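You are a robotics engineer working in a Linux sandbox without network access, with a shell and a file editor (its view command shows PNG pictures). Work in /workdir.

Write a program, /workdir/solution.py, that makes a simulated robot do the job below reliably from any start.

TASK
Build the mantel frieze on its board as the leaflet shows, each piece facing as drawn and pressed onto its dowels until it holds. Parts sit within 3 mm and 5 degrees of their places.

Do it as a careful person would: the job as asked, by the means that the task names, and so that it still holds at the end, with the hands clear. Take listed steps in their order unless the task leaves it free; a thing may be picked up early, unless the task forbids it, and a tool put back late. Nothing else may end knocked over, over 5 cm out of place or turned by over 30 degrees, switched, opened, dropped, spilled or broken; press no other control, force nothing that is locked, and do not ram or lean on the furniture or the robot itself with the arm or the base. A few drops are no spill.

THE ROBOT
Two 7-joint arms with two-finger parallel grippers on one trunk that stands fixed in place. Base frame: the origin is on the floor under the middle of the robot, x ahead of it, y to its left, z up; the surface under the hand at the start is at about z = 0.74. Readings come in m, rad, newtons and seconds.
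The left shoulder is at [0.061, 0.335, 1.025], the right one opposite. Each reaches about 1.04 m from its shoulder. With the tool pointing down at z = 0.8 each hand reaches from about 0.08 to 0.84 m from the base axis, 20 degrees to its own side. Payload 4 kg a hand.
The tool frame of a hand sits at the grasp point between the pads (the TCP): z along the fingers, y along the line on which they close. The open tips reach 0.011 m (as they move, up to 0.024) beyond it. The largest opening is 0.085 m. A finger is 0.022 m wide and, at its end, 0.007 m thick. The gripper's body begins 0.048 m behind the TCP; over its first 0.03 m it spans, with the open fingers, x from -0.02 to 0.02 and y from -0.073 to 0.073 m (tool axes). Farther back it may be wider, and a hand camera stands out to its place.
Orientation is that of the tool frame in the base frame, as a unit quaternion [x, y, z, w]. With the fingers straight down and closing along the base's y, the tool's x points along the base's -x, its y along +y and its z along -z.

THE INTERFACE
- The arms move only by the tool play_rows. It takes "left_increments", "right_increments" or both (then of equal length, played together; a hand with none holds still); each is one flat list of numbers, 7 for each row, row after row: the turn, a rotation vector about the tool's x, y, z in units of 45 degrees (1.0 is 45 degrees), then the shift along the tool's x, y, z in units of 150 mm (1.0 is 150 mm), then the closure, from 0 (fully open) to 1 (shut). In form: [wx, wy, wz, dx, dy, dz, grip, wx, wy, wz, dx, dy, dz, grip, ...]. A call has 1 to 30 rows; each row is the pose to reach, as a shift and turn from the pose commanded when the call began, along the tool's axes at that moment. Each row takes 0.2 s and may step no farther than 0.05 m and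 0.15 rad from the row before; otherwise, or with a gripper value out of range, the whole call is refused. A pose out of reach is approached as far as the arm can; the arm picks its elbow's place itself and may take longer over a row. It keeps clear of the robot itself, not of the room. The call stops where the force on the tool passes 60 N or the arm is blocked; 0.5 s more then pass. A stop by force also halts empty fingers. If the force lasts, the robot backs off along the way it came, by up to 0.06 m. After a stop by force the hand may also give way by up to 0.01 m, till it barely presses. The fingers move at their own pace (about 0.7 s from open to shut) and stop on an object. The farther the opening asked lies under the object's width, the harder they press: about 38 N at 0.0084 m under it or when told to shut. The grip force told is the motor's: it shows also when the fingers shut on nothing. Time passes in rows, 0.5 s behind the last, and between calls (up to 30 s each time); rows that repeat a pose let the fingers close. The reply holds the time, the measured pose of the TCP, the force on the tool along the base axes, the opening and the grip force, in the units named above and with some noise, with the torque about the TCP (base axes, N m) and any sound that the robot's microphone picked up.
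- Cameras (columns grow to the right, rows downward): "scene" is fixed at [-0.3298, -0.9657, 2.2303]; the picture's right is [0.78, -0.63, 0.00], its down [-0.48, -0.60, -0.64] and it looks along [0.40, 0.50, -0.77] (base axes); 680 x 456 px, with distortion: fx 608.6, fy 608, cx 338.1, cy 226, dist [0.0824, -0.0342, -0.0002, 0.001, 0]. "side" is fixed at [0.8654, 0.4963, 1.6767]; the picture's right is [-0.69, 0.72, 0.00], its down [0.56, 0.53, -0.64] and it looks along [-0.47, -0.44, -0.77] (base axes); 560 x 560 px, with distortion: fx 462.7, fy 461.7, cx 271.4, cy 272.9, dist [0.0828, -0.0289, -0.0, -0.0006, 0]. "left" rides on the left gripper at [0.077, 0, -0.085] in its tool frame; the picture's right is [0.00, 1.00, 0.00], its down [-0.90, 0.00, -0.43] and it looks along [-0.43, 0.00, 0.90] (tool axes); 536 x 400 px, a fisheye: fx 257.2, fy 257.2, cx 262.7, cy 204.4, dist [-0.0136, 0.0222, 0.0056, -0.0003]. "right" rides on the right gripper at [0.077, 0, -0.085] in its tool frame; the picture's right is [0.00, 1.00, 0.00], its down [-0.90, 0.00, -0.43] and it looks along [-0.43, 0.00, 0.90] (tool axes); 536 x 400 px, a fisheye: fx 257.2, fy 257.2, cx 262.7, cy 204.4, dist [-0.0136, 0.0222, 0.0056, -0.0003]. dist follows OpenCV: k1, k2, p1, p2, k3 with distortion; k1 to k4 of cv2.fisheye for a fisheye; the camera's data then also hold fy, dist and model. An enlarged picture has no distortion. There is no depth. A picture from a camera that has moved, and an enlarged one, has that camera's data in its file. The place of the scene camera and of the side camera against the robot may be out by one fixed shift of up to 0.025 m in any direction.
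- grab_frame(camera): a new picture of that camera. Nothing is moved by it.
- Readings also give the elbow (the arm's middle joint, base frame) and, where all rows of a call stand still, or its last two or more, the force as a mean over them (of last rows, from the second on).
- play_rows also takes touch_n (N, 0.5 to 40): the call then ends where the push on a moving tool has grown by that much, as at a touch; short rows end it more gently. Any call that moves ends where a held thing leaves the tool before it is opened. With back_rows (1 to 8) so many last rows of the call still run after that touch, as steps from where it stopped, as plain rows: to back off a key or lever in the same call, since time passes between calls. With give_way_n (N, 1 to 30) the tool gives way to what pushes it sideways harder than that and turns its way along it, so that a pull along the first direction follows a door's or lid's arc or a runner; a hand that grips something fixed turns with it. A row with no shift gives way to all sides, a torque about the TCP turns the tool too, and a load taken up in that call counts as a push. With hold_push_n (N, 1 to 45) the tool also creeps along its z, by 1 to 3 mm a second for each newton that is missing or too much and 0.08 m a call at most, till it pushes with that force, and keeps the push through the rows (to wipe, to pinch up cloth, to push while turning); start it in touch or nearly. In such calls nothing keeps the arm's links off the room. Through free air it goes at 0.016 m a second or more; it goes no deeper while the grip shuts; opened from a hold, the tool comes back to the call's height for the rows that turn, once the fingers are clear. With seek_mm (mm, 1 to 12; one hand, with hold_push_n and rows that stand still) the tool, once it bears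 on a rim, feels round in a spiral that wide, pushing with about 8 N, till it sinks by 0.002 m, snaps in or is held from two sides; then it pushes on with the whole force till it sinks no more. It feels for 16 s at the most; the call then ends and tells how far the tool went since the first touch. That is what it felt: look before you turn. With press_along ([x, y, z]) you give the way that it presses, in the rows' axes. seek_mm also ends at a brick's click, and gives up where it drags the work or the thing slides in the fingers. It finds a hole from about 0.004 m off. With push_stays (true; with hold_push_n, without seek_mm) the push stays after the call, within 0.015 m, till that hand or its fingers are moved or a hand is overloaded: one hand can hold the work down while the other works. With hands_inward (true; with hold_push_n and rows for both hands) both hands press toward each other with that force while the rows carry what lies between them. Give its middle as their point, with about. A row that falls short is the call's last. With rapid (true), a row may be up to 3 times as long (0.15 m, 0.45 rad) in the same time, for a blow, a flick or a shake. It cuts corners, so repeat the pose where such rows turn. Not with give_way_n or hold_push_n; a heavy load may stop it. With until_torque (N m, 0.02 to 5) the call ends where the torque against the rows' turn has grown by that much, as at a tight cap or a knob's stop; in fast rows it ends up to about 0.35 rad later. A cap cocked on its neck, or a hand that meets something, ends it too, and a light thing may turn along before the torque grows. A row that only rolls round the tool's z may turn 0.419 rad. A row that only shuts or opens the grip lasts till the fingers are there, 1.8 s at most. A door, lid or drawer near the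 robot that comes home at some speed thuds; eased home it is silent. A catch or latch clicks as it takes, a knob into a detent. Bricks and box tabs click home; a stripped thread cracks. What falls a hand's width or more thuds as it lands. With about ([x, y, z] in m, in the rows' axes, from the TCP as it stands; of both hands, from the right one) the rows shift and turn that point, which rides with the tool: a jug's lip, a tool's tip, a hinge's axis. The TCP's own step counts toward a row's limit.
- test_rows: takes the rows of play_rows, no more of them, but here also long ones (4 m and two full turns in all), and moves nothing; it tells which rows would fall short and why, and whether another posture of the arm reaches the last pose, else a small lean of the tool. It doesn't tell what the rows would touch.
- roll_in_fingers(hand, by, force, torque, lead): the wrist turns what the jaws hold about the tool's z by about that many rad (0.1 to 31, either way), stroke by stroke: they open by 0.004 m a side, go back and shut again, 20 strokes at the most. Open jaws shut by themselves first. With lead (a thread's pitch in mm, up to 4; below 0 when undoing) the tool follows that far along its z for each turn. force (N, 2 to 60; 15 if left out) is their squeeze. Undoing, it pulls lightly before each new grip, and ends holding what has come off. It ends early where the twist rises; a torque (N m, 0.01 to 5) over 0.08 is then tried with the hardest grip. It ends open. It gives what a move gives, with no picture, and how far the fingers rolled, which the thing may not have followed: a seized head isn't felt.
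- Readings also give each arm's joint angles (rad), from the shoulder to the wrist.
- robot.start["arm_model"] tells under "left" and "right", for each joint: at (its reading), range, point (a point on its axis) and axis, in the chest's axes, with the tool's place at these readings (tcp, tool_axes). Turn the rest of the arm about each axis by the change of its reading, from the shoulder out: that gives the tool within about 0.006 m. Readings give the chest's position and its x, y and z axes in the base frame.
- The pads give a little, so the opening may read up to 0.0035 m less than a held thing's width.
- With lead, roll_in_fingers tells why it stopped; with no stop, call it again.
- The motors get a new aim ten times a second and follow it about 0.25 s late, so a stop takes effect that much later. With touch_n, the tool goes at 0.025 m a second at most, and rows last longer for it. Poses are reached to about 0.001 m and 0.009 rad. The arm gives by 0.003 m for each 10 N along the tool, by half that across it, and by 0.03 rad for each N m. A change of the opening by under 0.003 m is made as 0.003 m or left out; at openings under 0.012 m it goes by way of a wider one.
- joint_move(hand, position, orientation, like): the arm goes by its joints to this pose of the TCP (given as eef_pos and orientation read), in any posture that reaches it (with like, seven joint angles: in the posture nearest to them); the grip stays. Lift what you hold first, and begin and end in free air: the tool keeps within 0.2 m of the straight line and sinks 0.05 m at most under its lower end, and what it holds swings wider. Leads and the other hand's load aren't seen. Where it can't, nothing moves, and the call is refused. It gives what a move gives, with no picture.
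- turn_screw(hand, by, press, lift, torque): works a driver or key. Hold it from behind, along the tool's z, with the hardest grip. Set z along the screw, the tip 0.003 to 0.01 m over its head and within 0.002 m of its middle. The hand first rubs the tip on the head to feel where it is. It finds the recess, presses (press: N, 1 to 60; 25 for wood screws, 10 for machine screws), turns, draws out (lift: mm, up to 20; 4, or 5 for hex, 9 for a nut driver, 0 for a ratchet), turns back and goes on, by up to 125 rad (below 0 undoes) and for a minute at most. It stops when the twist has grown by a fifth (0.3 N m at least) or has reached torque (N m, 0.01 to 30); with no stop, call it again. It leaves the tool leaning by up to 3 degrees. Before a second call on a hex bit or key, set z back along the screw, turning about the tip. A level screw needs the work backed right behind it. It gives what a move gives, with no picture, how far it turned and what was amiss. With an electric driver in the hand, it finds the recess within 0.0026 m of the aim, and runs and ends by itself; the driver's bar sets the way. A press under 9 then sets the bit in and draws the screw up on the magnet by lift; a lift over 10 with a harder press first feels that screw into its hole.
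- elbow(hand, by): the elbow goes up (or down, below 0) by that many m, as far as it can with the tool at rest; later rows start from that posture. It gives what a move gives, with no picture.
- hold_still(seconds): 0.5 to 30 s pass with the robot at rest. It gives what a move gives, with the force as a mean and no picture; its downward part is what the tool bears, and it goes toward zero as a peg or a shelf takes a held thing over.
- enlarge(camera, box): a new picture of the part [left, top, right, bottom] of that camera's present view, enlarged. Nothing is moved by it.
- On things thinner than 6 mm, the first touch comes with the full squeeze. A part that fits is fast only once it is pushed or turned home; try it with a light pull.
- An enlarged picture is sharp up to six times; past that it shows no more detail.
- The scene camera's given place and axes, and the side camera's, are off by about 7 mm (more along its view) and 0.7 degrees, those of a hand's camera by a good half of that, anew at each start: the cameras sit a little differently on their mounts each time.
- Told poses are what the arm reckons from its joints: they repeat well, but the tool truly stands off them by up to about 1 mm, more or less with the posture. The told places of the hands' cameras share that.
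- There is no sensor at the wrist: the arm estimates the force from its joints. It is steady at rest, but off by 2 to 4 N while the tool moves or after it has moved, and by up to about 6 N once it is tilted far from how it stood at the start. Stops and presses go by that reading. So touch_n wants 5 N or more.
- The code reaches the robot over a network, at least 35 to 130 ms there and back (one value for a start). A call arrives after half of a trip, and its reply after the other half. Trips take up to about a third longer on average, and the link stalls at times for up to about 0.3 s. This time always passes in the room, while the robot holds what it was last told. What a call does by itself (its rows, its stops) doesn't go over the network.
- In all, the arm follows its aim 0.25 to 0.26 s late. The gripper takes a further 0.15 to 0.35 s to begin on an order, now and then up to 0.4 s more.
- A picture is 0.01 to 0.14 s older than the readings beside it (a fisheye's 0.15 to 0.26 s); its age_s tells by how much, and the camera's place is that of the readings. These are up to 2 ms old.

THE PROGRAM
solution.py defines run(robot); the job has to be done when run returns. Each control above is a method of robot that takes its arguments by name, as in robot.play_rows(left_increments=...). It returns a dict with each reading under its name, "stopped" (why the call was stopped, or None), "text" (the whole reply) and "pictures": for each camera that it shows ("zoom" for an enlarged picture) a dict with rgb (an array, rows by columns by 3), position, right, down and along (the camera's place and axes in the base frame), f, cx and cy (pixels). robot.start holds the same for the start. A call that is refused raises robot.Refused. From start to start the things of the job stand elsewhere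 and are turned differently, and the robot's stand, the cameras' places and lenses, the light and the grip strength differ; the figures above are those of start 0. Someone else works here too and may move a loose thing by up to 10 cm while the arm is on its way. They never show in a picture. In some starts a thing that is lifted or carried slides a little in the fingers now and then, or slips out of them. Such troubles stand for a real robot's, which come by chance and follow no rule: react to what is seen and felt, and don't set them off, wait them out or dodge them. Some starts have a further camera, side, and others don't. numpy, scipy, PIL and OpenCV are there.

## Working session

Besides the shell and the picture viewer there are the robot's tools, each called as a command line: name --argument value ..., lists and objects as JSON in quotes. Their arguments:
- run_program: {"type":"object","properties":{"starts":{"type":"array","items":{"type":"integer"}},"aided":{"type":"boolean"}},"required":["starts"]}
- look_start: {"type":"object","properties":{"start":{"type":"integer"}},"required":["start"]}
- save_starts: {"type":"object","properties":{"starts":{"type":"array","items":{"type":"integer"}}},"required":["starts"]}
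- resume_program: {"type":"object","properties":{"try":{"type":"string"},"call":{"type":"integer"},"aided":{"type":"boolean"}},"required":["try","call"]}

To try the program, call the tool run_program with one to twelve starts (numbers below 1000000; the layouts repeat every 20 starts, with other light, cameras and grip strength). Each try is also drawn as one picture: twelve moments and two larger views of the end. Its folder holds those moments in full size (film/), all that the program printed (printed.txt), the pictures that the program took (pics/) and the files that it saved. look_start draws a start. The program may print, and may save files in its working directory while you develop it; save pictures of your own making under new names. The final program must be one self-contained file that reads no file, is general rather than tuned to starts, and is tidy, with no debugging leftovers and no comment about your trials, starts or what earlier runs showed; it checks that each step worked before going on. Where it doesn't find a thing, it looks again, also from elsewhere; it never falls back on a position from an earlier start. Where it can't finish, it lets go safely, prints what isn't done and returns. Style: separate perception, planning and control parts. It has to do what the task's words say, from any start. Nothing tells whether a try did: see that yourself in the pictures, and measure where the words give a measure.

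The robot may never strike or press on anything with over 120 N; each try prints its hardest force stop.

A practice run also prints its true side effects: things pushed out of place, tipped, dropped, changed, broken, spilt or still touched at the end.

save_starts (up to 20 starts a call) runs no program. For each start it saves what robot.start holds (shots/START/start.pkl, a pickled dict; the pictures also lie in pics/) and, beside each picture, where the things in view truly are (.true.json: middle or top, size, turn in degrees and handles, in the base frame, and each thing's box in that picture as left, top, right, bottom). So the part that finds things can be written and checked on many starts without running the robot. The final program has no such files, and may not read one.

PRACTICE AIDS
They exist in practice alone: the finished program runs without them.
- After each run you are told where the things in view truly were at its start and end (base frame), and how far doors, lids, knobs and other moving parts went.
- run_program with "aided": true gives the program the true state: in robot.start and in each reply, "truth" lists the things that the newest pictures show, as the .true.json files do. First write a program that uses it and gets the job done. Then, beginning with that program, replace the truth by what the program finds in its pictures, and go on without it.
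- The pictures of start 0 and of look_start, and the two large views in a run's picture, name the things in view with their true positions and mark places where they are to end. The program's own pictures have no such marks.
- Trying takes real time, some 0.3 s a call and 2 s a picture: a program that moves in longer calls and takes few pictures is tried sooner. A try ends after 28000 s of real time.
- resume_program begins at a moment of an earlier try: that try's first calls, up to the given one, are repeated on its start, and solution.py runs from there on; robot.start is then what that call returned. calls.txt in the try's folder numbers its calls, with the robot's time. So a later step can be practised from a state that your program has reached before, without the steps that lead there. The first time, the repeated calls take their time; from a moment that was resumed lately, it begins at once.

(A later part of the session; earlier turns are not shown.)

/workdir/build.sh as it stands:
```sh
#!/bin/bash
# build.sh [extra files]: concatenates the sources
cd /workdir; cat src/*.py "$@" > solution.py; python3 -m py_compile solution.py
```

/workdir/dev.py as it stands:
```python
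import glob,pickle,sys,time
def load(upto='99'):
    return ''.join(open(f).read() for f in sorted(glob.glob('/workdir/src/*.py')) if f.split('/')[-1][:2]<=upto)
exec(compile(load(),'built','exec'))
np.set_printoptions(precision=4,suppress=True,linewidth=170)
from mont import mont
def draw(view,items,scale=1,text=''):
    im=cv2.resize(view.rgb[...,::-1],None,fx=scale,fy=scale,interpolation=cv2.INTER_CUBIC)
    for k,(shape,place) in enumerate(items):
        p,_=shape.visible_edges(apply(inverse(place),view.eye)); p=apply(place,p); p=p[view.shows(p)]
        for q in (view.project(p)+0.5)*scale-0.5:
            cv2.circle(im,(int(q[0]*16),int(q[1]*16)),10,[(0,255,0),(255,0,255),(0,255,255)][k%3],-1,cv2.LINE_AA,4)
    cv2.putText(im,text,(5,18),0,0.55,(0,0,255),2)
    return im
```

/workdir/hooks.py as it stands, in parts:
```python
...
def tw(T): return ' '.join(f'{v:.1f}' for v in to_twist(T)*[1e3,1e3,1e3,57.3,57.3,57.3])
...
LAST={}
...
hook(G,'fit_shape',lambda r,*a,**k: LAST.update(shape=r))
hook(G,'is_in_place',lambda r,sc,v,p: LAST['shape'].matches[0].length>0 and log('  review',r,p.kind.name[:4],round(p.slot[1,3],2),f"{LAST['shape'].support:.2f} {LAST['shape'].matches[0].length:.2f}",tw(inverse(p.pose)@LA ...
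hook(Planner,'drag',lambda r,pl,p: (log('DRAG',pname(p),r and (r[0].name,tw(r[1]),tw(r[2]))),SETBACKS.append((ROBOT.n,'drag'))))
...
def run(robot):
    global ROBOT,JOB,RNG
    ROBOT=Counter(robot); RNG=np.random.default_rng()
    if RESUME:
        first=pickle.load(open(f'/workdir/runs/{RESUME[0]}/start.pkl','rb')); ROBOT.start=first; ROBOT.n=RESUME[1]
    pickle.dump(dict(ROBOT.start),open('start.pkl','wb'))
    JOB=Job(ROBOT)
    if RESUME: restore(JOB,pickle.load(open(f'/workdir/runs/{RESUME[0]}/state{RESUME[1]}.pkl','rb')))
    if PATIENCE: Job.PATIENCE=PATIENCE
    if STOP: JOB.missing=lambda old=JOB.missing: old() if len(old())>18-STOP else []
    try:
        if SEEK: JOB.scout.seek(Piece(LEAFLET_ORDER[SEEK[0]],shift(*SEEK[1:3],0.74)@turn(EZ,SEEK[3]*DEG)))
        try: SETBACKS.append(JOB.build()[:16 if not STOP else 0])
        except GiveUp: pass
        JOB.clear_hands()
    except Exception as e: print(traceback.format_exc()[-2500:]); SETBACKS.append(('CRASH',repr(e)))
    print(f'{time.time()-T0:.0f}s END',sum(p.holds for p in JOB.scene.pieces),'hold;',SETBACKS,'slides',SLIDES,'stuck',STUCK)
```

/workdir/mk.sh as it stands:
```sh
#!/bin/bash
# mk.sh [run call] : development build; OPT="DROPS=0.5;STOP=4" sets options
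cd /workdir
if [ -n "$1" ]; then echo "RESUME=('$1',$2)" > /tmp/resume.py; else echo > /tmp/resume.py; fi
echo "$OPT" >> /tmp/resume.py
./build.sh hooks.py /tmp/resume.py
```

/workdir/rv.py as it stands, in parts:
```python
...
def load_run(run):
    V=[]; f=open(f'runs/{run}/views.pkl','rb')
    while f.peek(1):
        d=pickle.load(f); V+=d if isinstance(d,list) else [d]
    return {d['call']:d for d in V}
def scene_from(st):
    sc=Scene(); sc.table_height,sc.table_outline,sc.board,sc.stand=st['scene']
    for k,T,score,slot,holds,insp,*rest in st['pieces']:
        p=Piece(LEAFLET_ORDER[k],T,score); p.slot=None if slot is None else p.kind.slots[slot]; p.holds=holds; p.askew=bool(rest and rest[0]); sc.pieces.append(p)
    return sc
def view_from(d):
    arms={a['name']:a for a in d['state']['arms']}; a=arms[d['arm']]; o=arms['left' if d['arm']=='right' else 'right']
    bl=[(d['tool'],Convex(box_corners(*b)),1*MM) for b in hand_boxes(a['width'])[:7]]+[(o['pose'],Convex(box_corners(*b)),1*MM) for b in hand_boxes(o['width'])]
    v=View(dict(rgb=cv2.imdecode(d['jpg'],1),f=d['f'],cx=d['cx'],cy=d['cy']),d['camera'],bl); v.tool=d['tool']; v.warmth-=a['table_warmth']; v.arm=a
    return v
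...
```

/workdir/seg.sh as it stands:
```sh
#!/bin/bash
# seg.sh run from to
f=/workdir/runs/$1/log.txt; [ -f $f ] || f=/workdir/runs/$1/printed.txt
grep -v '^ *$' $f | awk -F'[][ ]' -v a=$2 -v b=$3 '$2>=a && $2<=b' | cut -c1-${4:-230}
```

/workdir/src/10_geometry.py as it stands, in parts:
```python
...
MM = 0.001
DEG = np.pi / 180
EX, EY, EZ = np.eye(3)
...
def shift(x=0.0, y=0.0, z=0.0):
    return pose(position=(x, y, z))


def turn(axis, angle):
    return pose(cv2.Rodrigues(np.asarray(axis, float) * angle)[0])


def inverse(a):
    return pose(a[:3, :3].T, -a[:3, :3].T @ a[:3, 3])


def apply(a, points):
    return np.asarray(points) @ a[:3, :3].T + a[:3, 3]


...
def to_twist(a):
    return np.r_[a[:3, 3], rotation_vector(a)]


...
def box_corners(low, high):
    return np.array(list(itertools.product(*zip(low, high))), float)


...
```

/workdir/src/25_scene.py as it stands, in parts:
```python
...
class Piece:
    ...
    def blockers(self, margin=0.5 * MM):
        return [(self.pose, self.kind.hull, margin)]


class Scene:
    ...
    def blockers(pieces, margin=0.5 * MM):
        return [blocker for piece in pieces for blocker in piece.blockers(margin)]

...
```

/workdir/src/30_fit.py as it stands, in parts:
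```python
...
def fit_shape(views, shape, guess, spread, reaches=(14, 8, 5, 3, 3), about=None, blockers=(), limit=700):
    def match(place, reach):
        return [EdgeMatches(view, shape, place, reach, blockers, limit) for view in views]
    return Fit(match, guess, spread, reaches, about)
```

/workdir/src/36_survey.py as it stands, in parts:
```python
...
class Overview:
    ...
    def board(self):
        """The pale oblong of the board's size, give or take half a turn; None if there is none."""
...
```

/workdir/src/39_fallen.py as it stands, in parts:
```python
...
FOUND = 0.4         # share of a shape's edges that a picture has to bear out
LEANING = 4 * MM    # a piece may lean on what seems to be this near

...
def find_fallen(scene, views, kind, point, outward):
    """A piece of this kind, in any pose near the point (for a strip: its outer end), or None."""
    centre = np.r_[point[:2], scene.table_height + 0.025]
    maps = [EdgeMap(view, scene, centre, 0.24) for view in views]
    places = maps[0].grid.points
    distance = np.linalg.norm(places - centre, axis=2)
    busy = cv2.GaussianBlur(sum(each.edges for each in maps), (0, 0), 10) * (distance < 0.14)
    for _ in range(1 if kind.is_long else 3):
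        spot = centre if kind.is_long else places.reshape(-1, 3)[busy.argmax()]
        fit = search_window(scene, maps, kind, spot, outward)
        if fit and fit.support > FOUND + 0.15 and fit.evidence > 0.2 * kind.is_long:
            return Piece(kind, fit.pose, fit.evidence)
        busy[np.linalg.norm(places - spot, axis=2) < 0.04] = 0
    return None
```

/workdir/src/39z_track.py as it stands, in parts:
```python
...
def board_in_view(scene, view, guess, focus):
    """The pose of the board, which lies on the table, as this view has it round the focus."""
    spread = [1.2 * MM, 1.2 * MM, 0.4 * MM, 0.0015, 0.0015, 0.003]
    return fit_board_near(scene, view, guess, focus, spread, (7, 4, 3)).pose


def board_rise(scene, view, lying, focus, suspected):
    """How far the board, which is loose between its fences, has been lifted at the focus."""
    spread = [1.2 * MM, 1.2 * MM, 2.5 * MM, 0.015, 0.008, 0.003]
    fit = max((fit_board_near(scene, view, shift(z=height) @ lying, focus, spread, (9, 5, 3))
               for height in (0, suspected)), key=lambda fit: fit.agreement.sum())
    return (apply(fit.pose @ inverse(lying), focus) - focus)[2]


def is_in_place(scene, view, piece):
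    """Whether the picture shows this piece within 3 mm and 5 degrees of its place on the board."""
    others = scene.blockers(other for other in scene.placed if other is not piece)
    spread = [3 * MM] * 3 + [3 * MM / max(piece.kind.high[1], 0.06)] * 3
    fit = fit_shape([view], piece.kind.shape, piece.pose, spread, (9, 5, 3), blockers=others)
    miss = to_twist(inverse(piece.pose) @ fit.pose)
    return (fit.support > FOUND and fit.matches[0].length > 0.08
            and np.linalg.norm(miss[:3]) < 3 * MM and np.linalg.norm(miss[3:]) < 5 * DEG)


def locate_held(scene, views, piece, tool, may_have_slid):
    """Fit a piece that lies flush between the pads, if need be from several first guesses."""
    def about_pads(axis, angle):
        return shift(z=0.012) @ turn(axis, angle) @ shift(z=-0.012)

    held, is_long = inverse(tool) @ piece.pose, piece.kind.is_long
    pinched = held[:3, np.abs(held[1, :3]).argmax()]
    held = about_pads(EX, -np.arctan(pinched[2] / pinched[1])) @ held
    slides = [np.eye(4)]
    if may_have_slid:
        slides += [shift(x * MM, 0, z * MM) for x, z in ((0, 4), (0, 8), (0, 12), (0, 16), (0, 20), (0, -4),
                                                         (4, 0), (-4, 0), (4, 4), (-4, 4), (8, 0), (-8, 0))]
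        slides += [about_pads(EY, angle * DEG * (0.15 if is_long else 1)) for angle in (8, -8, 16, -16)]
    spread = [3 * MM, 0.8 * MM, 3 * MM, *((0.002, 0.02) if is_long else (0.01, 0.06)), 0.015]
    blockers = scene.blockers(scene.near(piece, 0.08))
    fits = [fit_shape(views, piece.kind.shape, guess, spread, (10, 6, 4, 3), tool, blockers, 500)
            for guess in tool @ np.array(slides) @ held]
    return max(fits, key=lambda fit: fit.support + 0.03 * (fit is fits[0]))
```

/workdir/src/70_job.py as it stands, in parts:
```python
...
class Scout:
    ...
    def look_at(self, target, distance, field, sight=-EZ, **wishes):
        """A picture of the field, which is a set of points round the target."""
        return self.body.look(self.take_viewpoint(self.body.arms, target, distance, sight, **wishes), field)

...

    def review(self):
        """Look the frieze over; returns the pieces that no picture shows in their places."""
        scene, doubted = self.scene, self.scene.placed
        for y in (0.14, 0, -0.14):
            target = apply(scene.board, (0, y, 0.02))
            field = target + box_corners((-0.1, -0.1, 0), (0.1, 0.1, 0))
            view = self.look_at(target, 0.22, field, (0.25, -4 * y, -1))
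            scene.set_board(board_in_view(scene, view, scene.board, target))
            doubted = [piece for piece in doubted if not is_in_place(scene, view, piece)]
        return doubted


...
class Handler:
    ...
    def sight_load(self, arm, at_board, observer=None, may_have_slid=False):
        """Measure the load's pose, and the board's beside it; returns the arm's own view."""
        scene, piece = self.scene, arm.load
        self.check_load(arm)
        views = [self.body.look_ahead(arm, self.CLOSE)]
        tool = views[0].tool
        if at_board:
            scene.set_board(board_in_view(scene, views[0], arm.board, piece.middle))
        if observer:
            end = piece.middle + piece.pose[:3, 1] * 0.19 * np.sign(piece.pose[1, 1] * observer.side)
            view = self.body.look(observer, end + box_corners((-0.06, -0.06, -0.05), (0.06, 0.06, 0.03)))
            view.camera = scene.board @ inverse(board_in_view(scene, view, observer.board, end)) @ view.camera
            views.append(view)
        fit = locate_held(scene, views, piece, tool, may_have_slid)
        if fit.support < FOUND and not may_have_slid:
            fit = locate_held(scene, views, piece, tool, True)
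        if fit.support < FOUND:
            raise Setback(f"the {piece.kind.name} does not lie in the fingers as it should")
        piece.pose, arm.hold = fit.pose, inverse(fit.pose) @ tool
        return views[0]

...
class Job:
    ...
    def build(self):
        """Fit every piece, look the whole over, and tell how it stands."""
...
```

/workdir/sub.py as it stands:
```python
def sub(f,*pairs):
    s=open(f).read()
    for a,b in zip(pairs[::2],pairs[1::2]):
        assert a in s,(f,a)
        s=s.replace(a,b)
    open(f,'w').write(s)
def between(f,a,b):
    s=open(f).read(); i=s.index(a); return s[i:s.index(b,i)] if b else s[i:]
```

```bash
cd /workdir; ./mk.sh 045_start103 644
```

```text
(no output)
```

resume_program --try "045_start103" --call 644

```text
start 103: the program ran to its end; ended at 1273 s after 54 calls; force stops 0; side effects: none; picture: runs/046_start103/film.png
truly, at the start (base frame, m): grooved block middle [0.594, 0.531, 0.748], turned 18.0 degrees; grooved block middle [0.371, 0.387, 0.748], turned 169.0 degrees; grooved block middle [0.487, 0.384, 0.748], turned -69.0 degrees; grooved block middle [0.704, 0.41, 0.748], turned -107.0 degrees; round rosette middle [0.291, 0.392, 0.747], turned -36.0 degrees; round rosette middle [0.438, 0.586, 0.747], turned 177.0 degrees; round rosette middle [0.358, 0.517, 0.747], turned 130.0 degrees; dark flat band middle [0.26, 0.061, 0.751], turned -90.0 degrees; toothed strip middle [0.632, -0.22, 0.748], turned -41.0 degrees; toothed strip middle [0.244, -0.187, 0.748], turned 179.0 degrees; toothed strip middle [0.264, -0.293, 0.748], turned -177.0 degrees; toothed strip middle [0.557, -0.407, 0.748], turned 96.0 degrees; rounded moulding middle [0.302, 0.026, 0.753],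 turned -90.0 degrees; tall block middle [0.442, -0.279, 0.747], turned -125.0 degrees; tall block middle [0.351, -0.276, 0.747], turned 174.0 degrees; tall block middle [0.348, -0.361, 0.747], turned 138.0 degrees
truly, at the end (base frame, m): grooved block middle [0.502, -0.13, 0.767], turned -90.0 degrees; grooved block middle [0.502, 0.11, 0.767], turned -90.0 degrees; grooved block middle [0.502, 0.23, 0.767], turned -90.0 degrees; grooved block middle [0.502, -0.01, 0.767], turned -90.0 degrees; round rosette middle [0.502, -0.07, 0.765], turned -68.0 degrees; round rosette middle [0.502, 0.05, 0.765], turned 113.0 degrees; round rosette middle [0.502, 0.17, 0.765], turned 106.0 degrees; dark flat band middle [0.459, 0.05, 0.769], turned -90.0 degrees; toothed strip middle [0.44, -0.13, 0.766], turned -90.0 degrees; toothed strip middle [0.44, 0.23, 0.766], turned -90.0 degrees; toothed strip middle [0.44, 0.11, 0.766], turned -90.0 degrees; toothed strip middle [0.44, -0.01, 0.766], turned -90.0 degrees; rounded moulding middle [0.545, 0.05, 0.771], turned -90.0 degrees; tall block middle [0.561, -0.13, 0.775], turned -90.0 degrees; tall block middle [0.561, 0.23, 0.775], turned -90.0 degrees; tall block middle [0.561, 0.11, 0.775], turned -90.0 degrees
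628s END 18 hold; ['The frieze is bu'] slides [665] stuck []
```

```bash
cd /workdir; r=$(ls runs | tail -1); echo $r; ./seg.sh $r 660 800 200; python3 rv.py $r "sorted(R)[-3:]"
```

```text
046_start103
[661 1208s 583]   picked w30.1 [-0.7 -0.3 -3.7]
[665 1216s 592]   held 0.66 slide 0.5 0.0 3.4 0.2 0.3 -0.0 | at 2.4 0.7 45.0 0.3 0.3 -0.1 |  B -0.0 -0.0 -0.5 0.0 0.0 0.0 B 0.2 -0.1 -0.2 0.1 0.0 0.0
[669 1221s 596]   held 0.68 slide 0.4 -0.0 -0.4 -0.0 0.1 0.1 | at 2.8 -0.4 10.8 0.1 -0.2 -0.0 |  B -0.1 -0.1 -0.1 -0.0 0.0 -0.0 B 0.4 -0.2 0.0 0.1 0.1 -0.0
[672 1223s 599]   held 0.68 slide -0.1 0.0 0.0 0.2 0.0 0.1 | at -0.6 0.4 10.9 -0.0 0.6 0.1 |  B 0.3 0.0 -0.3 0.0 0.0 -0.0 B 0.6 0.1 0.3 0.1 0.0 -0.0
[674 1226s 602]   slide   813.2:0,0,1
[676 1226s 603]   held 0.67 slide -0.2 0.0 0.1 0.2 -0.1 0.0 | at -0.3 -0.4 0.8 -0.0 0.0 0.0 |  B -0.1 -0.3 -0.1 -0.0 0.1 -0.1 B 0.5 -0.1 0.0 0.1 0.1 -0.0
[676 1226s 603]   release 
[687 1244s 613]    ! None snap
[688 1246s 615]   push True right tilt 0 z0 834.7  835.2:-1,0,5 835.1:-1,0,11 834.9:-3,-2,17 833.9:-3,-2,23
[692 1256s 620]   review True groo 0.18 0.85 0.99 -0.1 0.2 0.4 0.4 0.6 -0.2
[692 1256s 620]   review True groo 0.06 0.91 0.96 0.1 -0.3 -0.4 -0.2 0.6 -0.3
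[692 1256s 620]   review True groo -0.06 0.78 0.37 0.1 -1.2 -0.9 -0.0 0.2 -0.1
[692 1256s 620]   review True rose 0.0 0.78 0.75 -0.0 -0.6 0.2 -1.6 0.2 -0.1
[692 1256s 620]   review True rose 0.12 0.83 0.74 -0.1 0.1 0.7 -0.0 0.3 0.2
[692 1256s 620]   review False rose -0.12 1.00 0.01 0.3 -0.0 0.1 -0.0 0.0 -0.0
[692 1256s 620]   review False dark 0.0 0.71 1.43 -0.1 0.2 4.3 0.0 1.1 -0.0
[692 1256s 620]   review True toot 0.18 0.76 0.34 0.6 0.1 0.7 0.4 -1.6 -0.1
[692 1256s 620]   review True toot 0.06 0.91 0.31 0.2 -0.4 -0.4 -0.2 -0.8 -0.2
[692 1256s 620]   review True toot -0.06 0.91 0.23 0.1 -0.6 -0.2 -0.5 -0.2 0.2
[692 1256s 620]   review False roun 0.0 0.94 0.49 -1.3 0.4 2.8 0.1 0.7 0.0
[692 1256s 620]   review True tall 0.18 0.89 0.21 -0.2 0.1 0.4 0.0 -0.1 -0.2
[692 1256s 620]   review True tall 0.06 0.96 0.19 -0.6 0.3 0.4 -0.3 0.5 -0.2
[692 1256s 620]   review False tall -0.18 0.71 0.01 1.5 0.3 0.0 -0.1 0.5 -0.5
[692 1256s 620]   review True tall -0.06 0.87 0.17 -0.6 -0.5 -0.2 -0.3 0.8 0.1
[692 1256s 620]   review True corn 0.0 0.89 3.10 -0.6 0.0 0.7 -0.1 0.1 -0.1
[694 1260s 622]   review True groo -0.18 0.88 0.54 -0.0 -0.3 -0.1 -0.5 0.5 -0.1
[694 1260s 622]   review True rose -0.12 0.81 0.59 -0.0 -0.1 0.5 0.1 0.4 0.0
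[694 1260s 623]   review True dark 0.0 0.74 1.12 0.5 0.0 -1.8 0.0 -0.2 0.1
[694 1260s 623]   review True roun 0.0 0.99 0.60 -1.2 1.6 1.9 0.1 0.8 0.1
[694 1260s 623]   review True tall -0.18 0.88 0.13 -0.6 -0.3 0.5 -0.7 0.4 0.2
[696 1264s 625]   review True toot -0.18 0.73 0.40 0.7 -0.4 1.4 -0.9 -2.0 0.3
```

View /workdir/v/a.png

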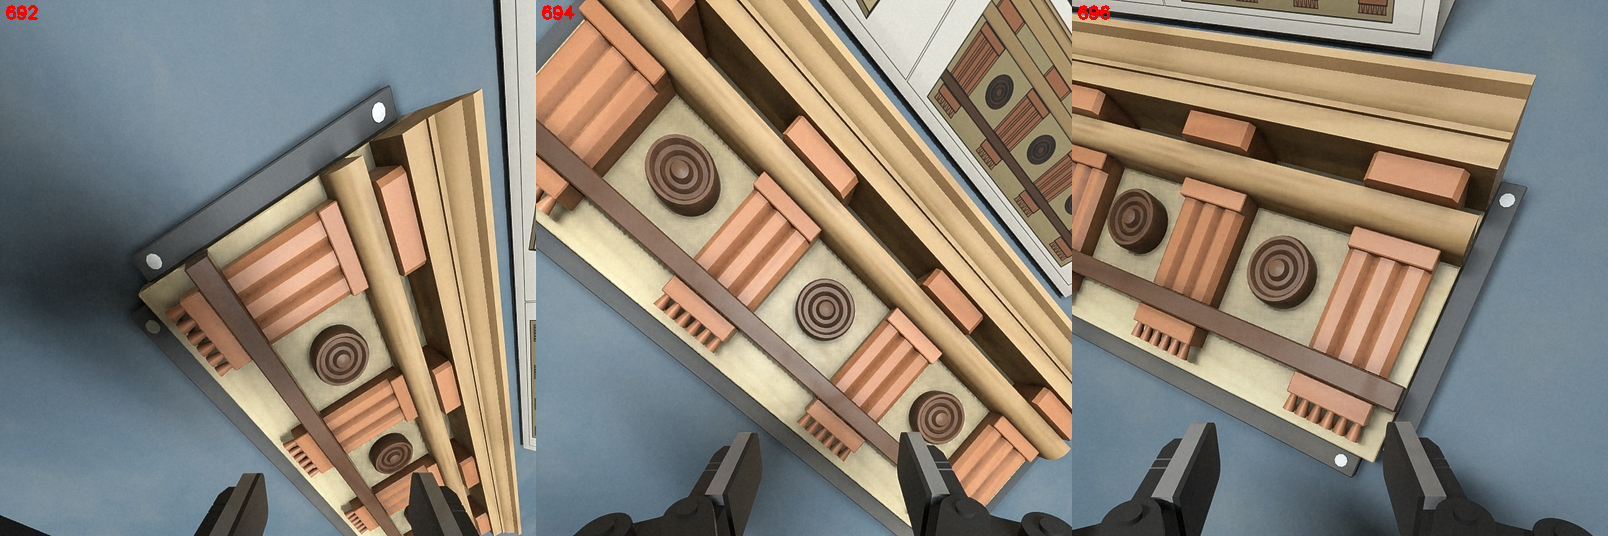

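```bash
cd /workdir; python3 - <<'E'
from sub import *
f='src/70_job.py'
sub(f,between(f,'    def review(self):','\n\n# ====='),'''    def review(self):
        """Look the frieze over; returns the pieces that the pictures do not show in their places."""
        scene, views = self.scene, []
        for y in (0.14, 0, -0.14):
            target = apply(scene.board, (0, y, 0.02))
            field = target + box_corners((-0.1, -0.1, 0), (0.1, 0.1, 0))
            view = self.look_at(target, 0.22, field, (0.25, -4 * y, -1))
            views.append(tied_to_board(scene, view, scene.board, target))
        return [piece for piece in scene.placed if not is_in_place(scene, views, piece)]
''','''            view.camera = scene.board @ inverse(board_in_view(scene, view, observer.board, end)) @ view.camera
            views.append(view)
''','''            views.append(tied_to_board(scene, view, observer.board, end))
''')
f='src/39z_track.py'
sub(f,between(f,'def is_in_place','def locate_held'),'''def is_in_place(scene, views, piece):
    """Whether the pictures show this piece within 3 mm and 5 degrees of its place on the board."""
    others = scene.blockers(other for other in scene.placed if other is not piece)
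    spread = [3 * MM] * 3 + [3 * MM / max(piece.kind.high[1], 0.06)] * 3
    fit = fit_shape(views, piece.kind.shape, piece.pose, spread, (9, 5, 3), blockers=others)
    miss = to_twist(inverse(piece.pose) @ fit.pose)
    return fit.support > FOUND and np.linalg.norm(miss[:3]) < 3 * MM and np.linalg.norm(miss[3:]) < 5 * DEG


''','''def board_rise(''','''def tied_to_board(scene, view, guess, focus):
    """The view, with its camera's pose corrected so that the board shows where the scene has it."""
    view.camera = scene.board @ inverse(board_in_view(scene, view, guess, focus)) @ view.camera
    return view


def board_rise(''')
sub('hooks.py',"LAST['shape'].matches[0].length>0 and log","log","{LAST['shape'].matches[0].length:.2f}","{sum(m.length for m in LAST['shape'].matches):.2f}")
E
awk 'length>110' src/*.py; cat > t58.py <<'E'
from rv import *
run=sys.argv[1]; R=load_run(run); cs=sorted(R)[-3:]; sc=scene_from(R[cs[0]]['state']); views=[]
for c,y in zip(cs,(0.14,0,-0.14)):
    views.append(tied_to_board(sc,view_from(R[c]),sc.board,apply(sc.board,(0,y,0.02))))
def show(p):
    others = sc.blockers(o for o in sc.placed if o is not p)
    spread = [3 * MM] * 3 + [3 * MM / max(p.kind.high[1], 0.06)] * 3
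    fit = fit_shape(views, p.kind.shape, p.pose, spread, (9, 5, 3), blockers=others)
    return f'{is_in_place(sc,views,p)} {fit.support:.2f} '+tw(inverse(p.pose)@fit.pose)
for p in sc.placed:
    out=[show(p)]; P=p.pose
    for d in (turn(EZ,np.pi),shift(x=4*MM),shift(z=5*MM)):
        p.pose=P@d; out.append(show(p)[:10])
    p.pose=P; print(p.kind.name[:4],*out,sep=' | ')
E
python3 t58.py 046_start103
```

```text
groo | True 0.80 0.0 0.0 -0.0 0.2 0.1 -0.1 | True 0.58  | False 0.80 | True 0.47 
groo | True 0.86 0.1 0.0 -0.1 -0.1 0.1 0.0 | True 0.64  | False 0.86 | False 0.72
groo | True 0.86 -0.0 -0.2 0.1 -0.4 0.3 0.1 | True 0.65  | False 0.87 | False 0.88
groo | True 0.83 -0.0 0.0 0.0 0.2 0.1 -0.0 | True 0.60  | False 0.83 | False 0.61
rose | True 0.79 0.0 0.0 0.5 0.4 0.1 0.2 | True 0.79  | True 0.58  | True 0.63 
rose | True 0.85 -0.1 0.0 0.5 0.1 0.2 -0.1 | True 0.85  | False 0.52 | False 0.58
rose | True 0.85 -0.1 0.0 0.6 0.2 0.2 -0.1 | True 0.85  | False 0.55 | False 0.54
dark | True 0.70 -0.1 0.2 3.0 -0.0 0.9 -0.0 | False 0.70 | False 0.70 | True 0.70 
toot | True 0.76 0.4 0.0 0.4 0.6 -0.8 -0.3 | True 0.77  | False 0.76 | False 0.76
toot | True 0.81 0.4 0.0 0.2 0.0 -1.1 -0.0 | True 0.84  | False 0.81 | False 0.69
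toot | True 0.85 0.2 0.1 0.0 -0.2 -0.7 -0.2 | True 0.88  | False 0.85 | True 0.72 
toot | True 0.73 0.7 -0.3 1.4 -0.8 -1.9 0.3 | True 0.79  | False 0.74 | False 0.71
roun | True 0.94 -0.5 0.0 -0.1 -0.0 1.8 0.0 | True 0.46  | False 0.46 | False 0.95
tall | True 0.90 -0.1 0.1 -0.1 0.1 0.1 -0.3 | True 0.90  | False 0.87 | True 0.50 
tall | True 0.91 -0.3 -0.0 -0.0 0.0 0.4 -0.2 | True 0.91  | False 0.95 | True 0.49 
tall | True 0.87 0.3 -0.0 0.0 0.0 -0.6 0.3 | True 0.87  | False 0.93 | False 0.48
tall | True 0.85 -0.2 0.0 0.0 0.1 0.1 -0.1 | True 0.85  | False 0.90 | False 0.51
corn | True 0.88 -0.3 -0.1 0.4 -0.0 0.0 -0.0 | True 0.67  | False 0.38 | False 0.40
```

```bash
cd /workdir; python3 - <<'E'
from sub import *
f='src/70_job.py'
sub(f,'''        for y in (0.14, 0, -0.14):
''','''        for y, sight in ((0.14, (0.45, -0.5, -1)), (0, (-0.15, 0, -1)), (-0.14, (0.45, 0.5, -1))):
''','''            view = self.look_at(target, 0.22, field, (0.25, -4 * y, -1))
            views.append(tied_to_board(scene, view, scene.board, target))
''','''            views.append(tied_to_board(scene, self.look_at(target, 0.22, field, sight), scene.board, target))
''')
sub('src/39z_track.py','''    spread = [3 * MM] * 3 + [3 * MM / max''','''    spread = [3 * MM, 3 * MM, 1 * MM] + [3 * MM / max''')
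sub('t58.py','[3 * MM] * 3 +','[3 * MM, 3 * MM, 1 * MM] +')
E
awk 'length>110' src/*.py; ./mk.sh 045_start103 644
```

```text
(no output)
```

resume_program --try "045_start103" --call 644

```text
start 103: the program ran to its end; ended at 1281 s after 61 calls; force stops 0; side effects: none; picture: runs/047_start103/film.png
truly, at the start (base frame, m): grooved block middle [0.594, 0.531, 0.748], turned 18.0 degrees; grooved block middle [0.371, 0.387, 0.748], turned 169.0 degrees; grooved block middle [0.487, 0.384, 0.748], turned -69.0 degrees; grooved block middle [0.704, 0.41, 0.748], turned -107.0 degrees; round rosette middle [0.291, 0.392, 0.747], turned -36.0 degrees; round rosette middle [0.438, 0.586, 0.747], turned 177.0 degrees; round rosette middle [0.358, 0.517, 0.747], turned 130.0 degrees; dark flat band middle [0.26, 0.061, 0.751], turned -90.0 degrees; toothed strip middle [0.632, -0.22, 0.748], turned -41.0 degrees; toothed strip middle [0.244, -0.187, 0.748], turned 179.0 degrees; toothed strip middle [0.264, -0.293, 0.748], turned -177.0 degrees; toothed strip middle [0.557, -0.407, 0.748], turned 96.0 degrees; rounded moulding middle [0.302, 0.026, 0.753], turned -90.0 degrees; tall block middle [0.442, -0.279, 0.747], turned -125.0 degrees; tall block middle [0.351, -0.276, 0.747], turned 174.0 degrees; tall block middle [0.348, -0.361, 0.747], turned 138.0 degrees
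truly, at the end (base frame, m): grooved block middle [0.502, -0.13, 0.767], turned -90.0 degrees; grooved block middle [0.502, 0.11, 0.767], turned -90.0 degrees; grooved block middle [0.502, 0.23, 0.767], turned -90.0 degrees; grooved block middle [0.502, -0.01, 0.767], turned -90.0 degrees; round rosette middle [0.502, -0.07, 0.765], turned -68.0 degrees; round rosette middle [0.502, 0.05, 0.765], turned 113.0 degrees; round rosette middle [0.502, 0.17, 0.765], turned 106.0 degrees; dark flat band middle [0.459, 0.05, 0.769], turned -90.0 degrees; toothed strip middle [0.44, -0.13, 0.766], turned -90.0 degrees; toothed strip middle [0.44, 0.23, 0.766], turned -90.0 degrees; toothed strip middle [0.44, 0.11, 0.766], turned -90.0 degrees; toothed strip middle [0.44, -0.01, 0.766], turned -90.0 degrees; rounded moulding middle [0.545, 0.05, 0.771], turned -90.0 degrees; tall block middle [0.561, -0.13, 0.775], turned -90.0 degrees; tall block middle [0.561, 0.23, 0.775], turned -90.0 degrees; tall block middle [0.561, 0.11, 0.775], turned -90.0 degrees
76s END 18 hold; ['The frieze is bu'] slides [] stuck []
```

```bash
cd /workdir; r=$(ls runs | tail -1); echo $r; python3 t58.py $r; python3 rv.py $r "sorted(R)[-3:]"
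```

```text
047_start103
groo | True 0.84 -0.5 0.3 0.7 0.6 -0.5 0.1 | True 0.59  | False 0.84 | False 0.79
groo | True 0.86 0.1 -0.1 -0.2 -0.2 0.2 -0.1 | True 0.64  | False 0.86 | True 0.57 
groo | True 0.87 -0.3 -0.2 0.5 -0.4 -0.3 0.1 | True 0.65  | False 0.86 | False 0.75
groo | True 0.86 0.1 0.1 -0.1 0.2 0.2 0.1 | True 0.62  | False 0.86 | True 0.46 
rose | True 0.80 0.0 -0.0 0.3 -0.0 -0.1 0.2 | True 0.80  | True 0.53  | True 0.61 
rose | True 0.82 0.0 -0.0 0.4 -0.1 0.0 0.1 | True 0.82  | True 0.47  | True 0.46 
rose | True 0.85 0.0 0.1 0.4 0.2 -0.0 0.0 | True 0.85  | True 0.45  | True 0.43 
dark | True 0.73 0.2 -0.0 0.3 0.0 -0.4 -0.0 | True 0.73  | False 0.44 | False 0.73
toot | True 0.61 0.3 -0.2 0.1 -0.5 -0.9 0.1 | True 0.71  | True 0.49  | True 0.59 
toot | True 0.78 0.3 0.1 0.1 0.2 -0.8 0.1 | True 0.80  | False 0.79 | False 0.62
toot | True 0.79 0.2 -0.1 0.1 -0.1 -0.6 -0.3 | True 0.74  | False 0.79 | True 0.57 
toot | True 0.70 0.3 0.1 -0.7 -1.3 -1.2 0.0 | True 0.70  | False 0.71 | True 0.63 
roun | True 0.91 -0.6 0.0 0.2 0.0 1.5 -0.0 | True 0.43  | True 0.51  | True 0.59 
tall | True 0.86 0.5 -0.1 0.2 -0.2 -1.2 -0.2 | True 0.86  | False 0.88 | False 0.46
tall | True 0.91 -0.2 -0.1 -0.1 -0.1 0.4 -0.1 | True 0.90  | False 0.88 | True 0.60 
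tall | True 0.96 0.0 -0.0 0.3 0.0 -0.5 0.3 | True 0.96  | False 0.94 | True 0.51 
tall | True 0.91 -0.3 0.0 -0.1 0.0 0.6 -0.0 | True 0.91  | False 0.94 | True 0.60 
corn | True 0.86 0.1 -0.0 -0.1 -0.0 -0.1 0.0 | True 0.45  | True 0.40  | True 0.46 
```

View /workdir/v/a.png

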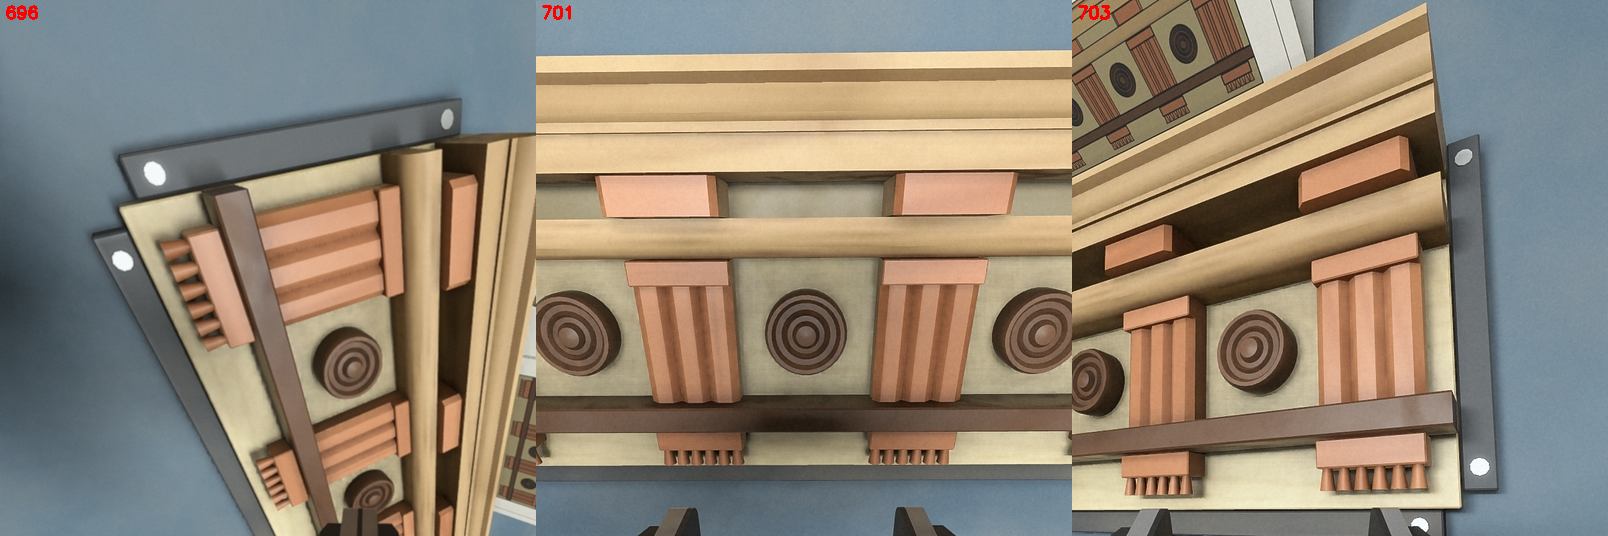

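```bash
cd /workdir; python3 - <<'E'
from sub import *
sub('src/39z_track.py','''piece.pose, spread, (9, 5, 3), blockers=others)
''','''piece.pose, spread, blockers=others)
''','''    return fit.support > FOUND and np.linalg.norm(miss[:3]) < 3 * MM and''','''    return fit.support > SURE and np.linalg.norm(miss[:3]) < 3 * MM and''')
sub('src/39_fallen.py','''LEANING = 4''','''SURE = 0.55         # the same, where nothing else speaks for the pose
LEANING = 4''','fit.support > FOUND + 0.15','fit.support > SURE')
sub('t58.py','spread, (9, 5, 3), blockers','spread, blockers')
sub('hooks.py',"JOB.build()[:16 if not STOP else 0]","JOB.build().replace('The frieze is built: every piece holds, and is seen in its place.','OK')")
E
awk 'length>110' src/*.py; python3 t58.py 047_start103; ./mk.sh
```

```text
groo | True 0.84 -0.5 0.3 0.7 0.6 -0.5 0.1 | True 0.60  | False 0.84 | False 0.84
groo | True 0.86 0.1 -0.1 -0.1 -0.2 0.3 -0.0 | True 0.64  | False 0.86 | False 0.86
groo | True 0.86 -0.3 -0.2 0.5 -0.4 -0.1 0.1 | True 0.61  | False 0.86 | False 0.86
groo | True 0.86 0.1 0.1 -0.1 0.2 0.2 0.1 | True 0.62  | False 0.86 | False 0.54
rose | True 0.80 0.0 -0.0 0.3 -0.0 -0.1 0.1 | True 0.80  | False 0.53 | True 0.65 
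rose | True 0.82 0.0 -0.0 0.4 -0.1 0.0 0.1 | True 0.82  | False 0.47 | False 0.54
rose | True 0.85 0.0 0.1 0.4 0.2 -0.0 0.1 | True 0.85  | False 0.46 | False 0.44
dark | True 0.74 0.2 -0.0 0.2 0.0 -0.5 -0.0 | True 0.74  | False 0.74 | False 0.74
toot | True 0.64 0.4 -0.1 0.4 -0.4 -1.6 0.0 | True 0.66  | False 0.64 | True 0.60 
toot | True 0.78 0.3 0.1 0.1 0.3 -1.0 0.0 | True 0.74  | False 0.78 | False 0.79
toot | True 0.80 0.2 -0.1 0.1 -0.1 -0.6 -0.3 | True 0.74  | False 0.79 | False 0.79
toot | True 0.71 0.3 0.1 -0.5 -0.3 -1.2 0.1 | True 0.70  | False 0.71 | True 0.63 
roun | True 0.91 -0.6 -0.0 0.3 -0.0 1.5 -0.0 | False 0.47 | False 0.91 | False 0.91
tall | True 0.85 0.4 0.0 0.2 -0.1 -1.2 -0.2 | True 0.85  | False 0.87 | False 0.41
tall | True 0.90 -0.2 -0.1 -0.1 -0.1 0.4 -0.1 | True 0.90  | False 0.91 | False 0.90
tall | True 0.95 0.1 0.1 0.2 0.2 -0.5 0.4 | True 0.95  | False 0.95 | False 0.47
tall | True 0.92 -0.3 0.0 -0.1 0.0 0.6 -0.0 | True 0.92  | False 0.92 | True 0.60 
corn | True 0.86 0.1 -0.0 -0.1 -0.0 -0.2 0.0 | False 0.50 | False 0.49 | False 0.58
```

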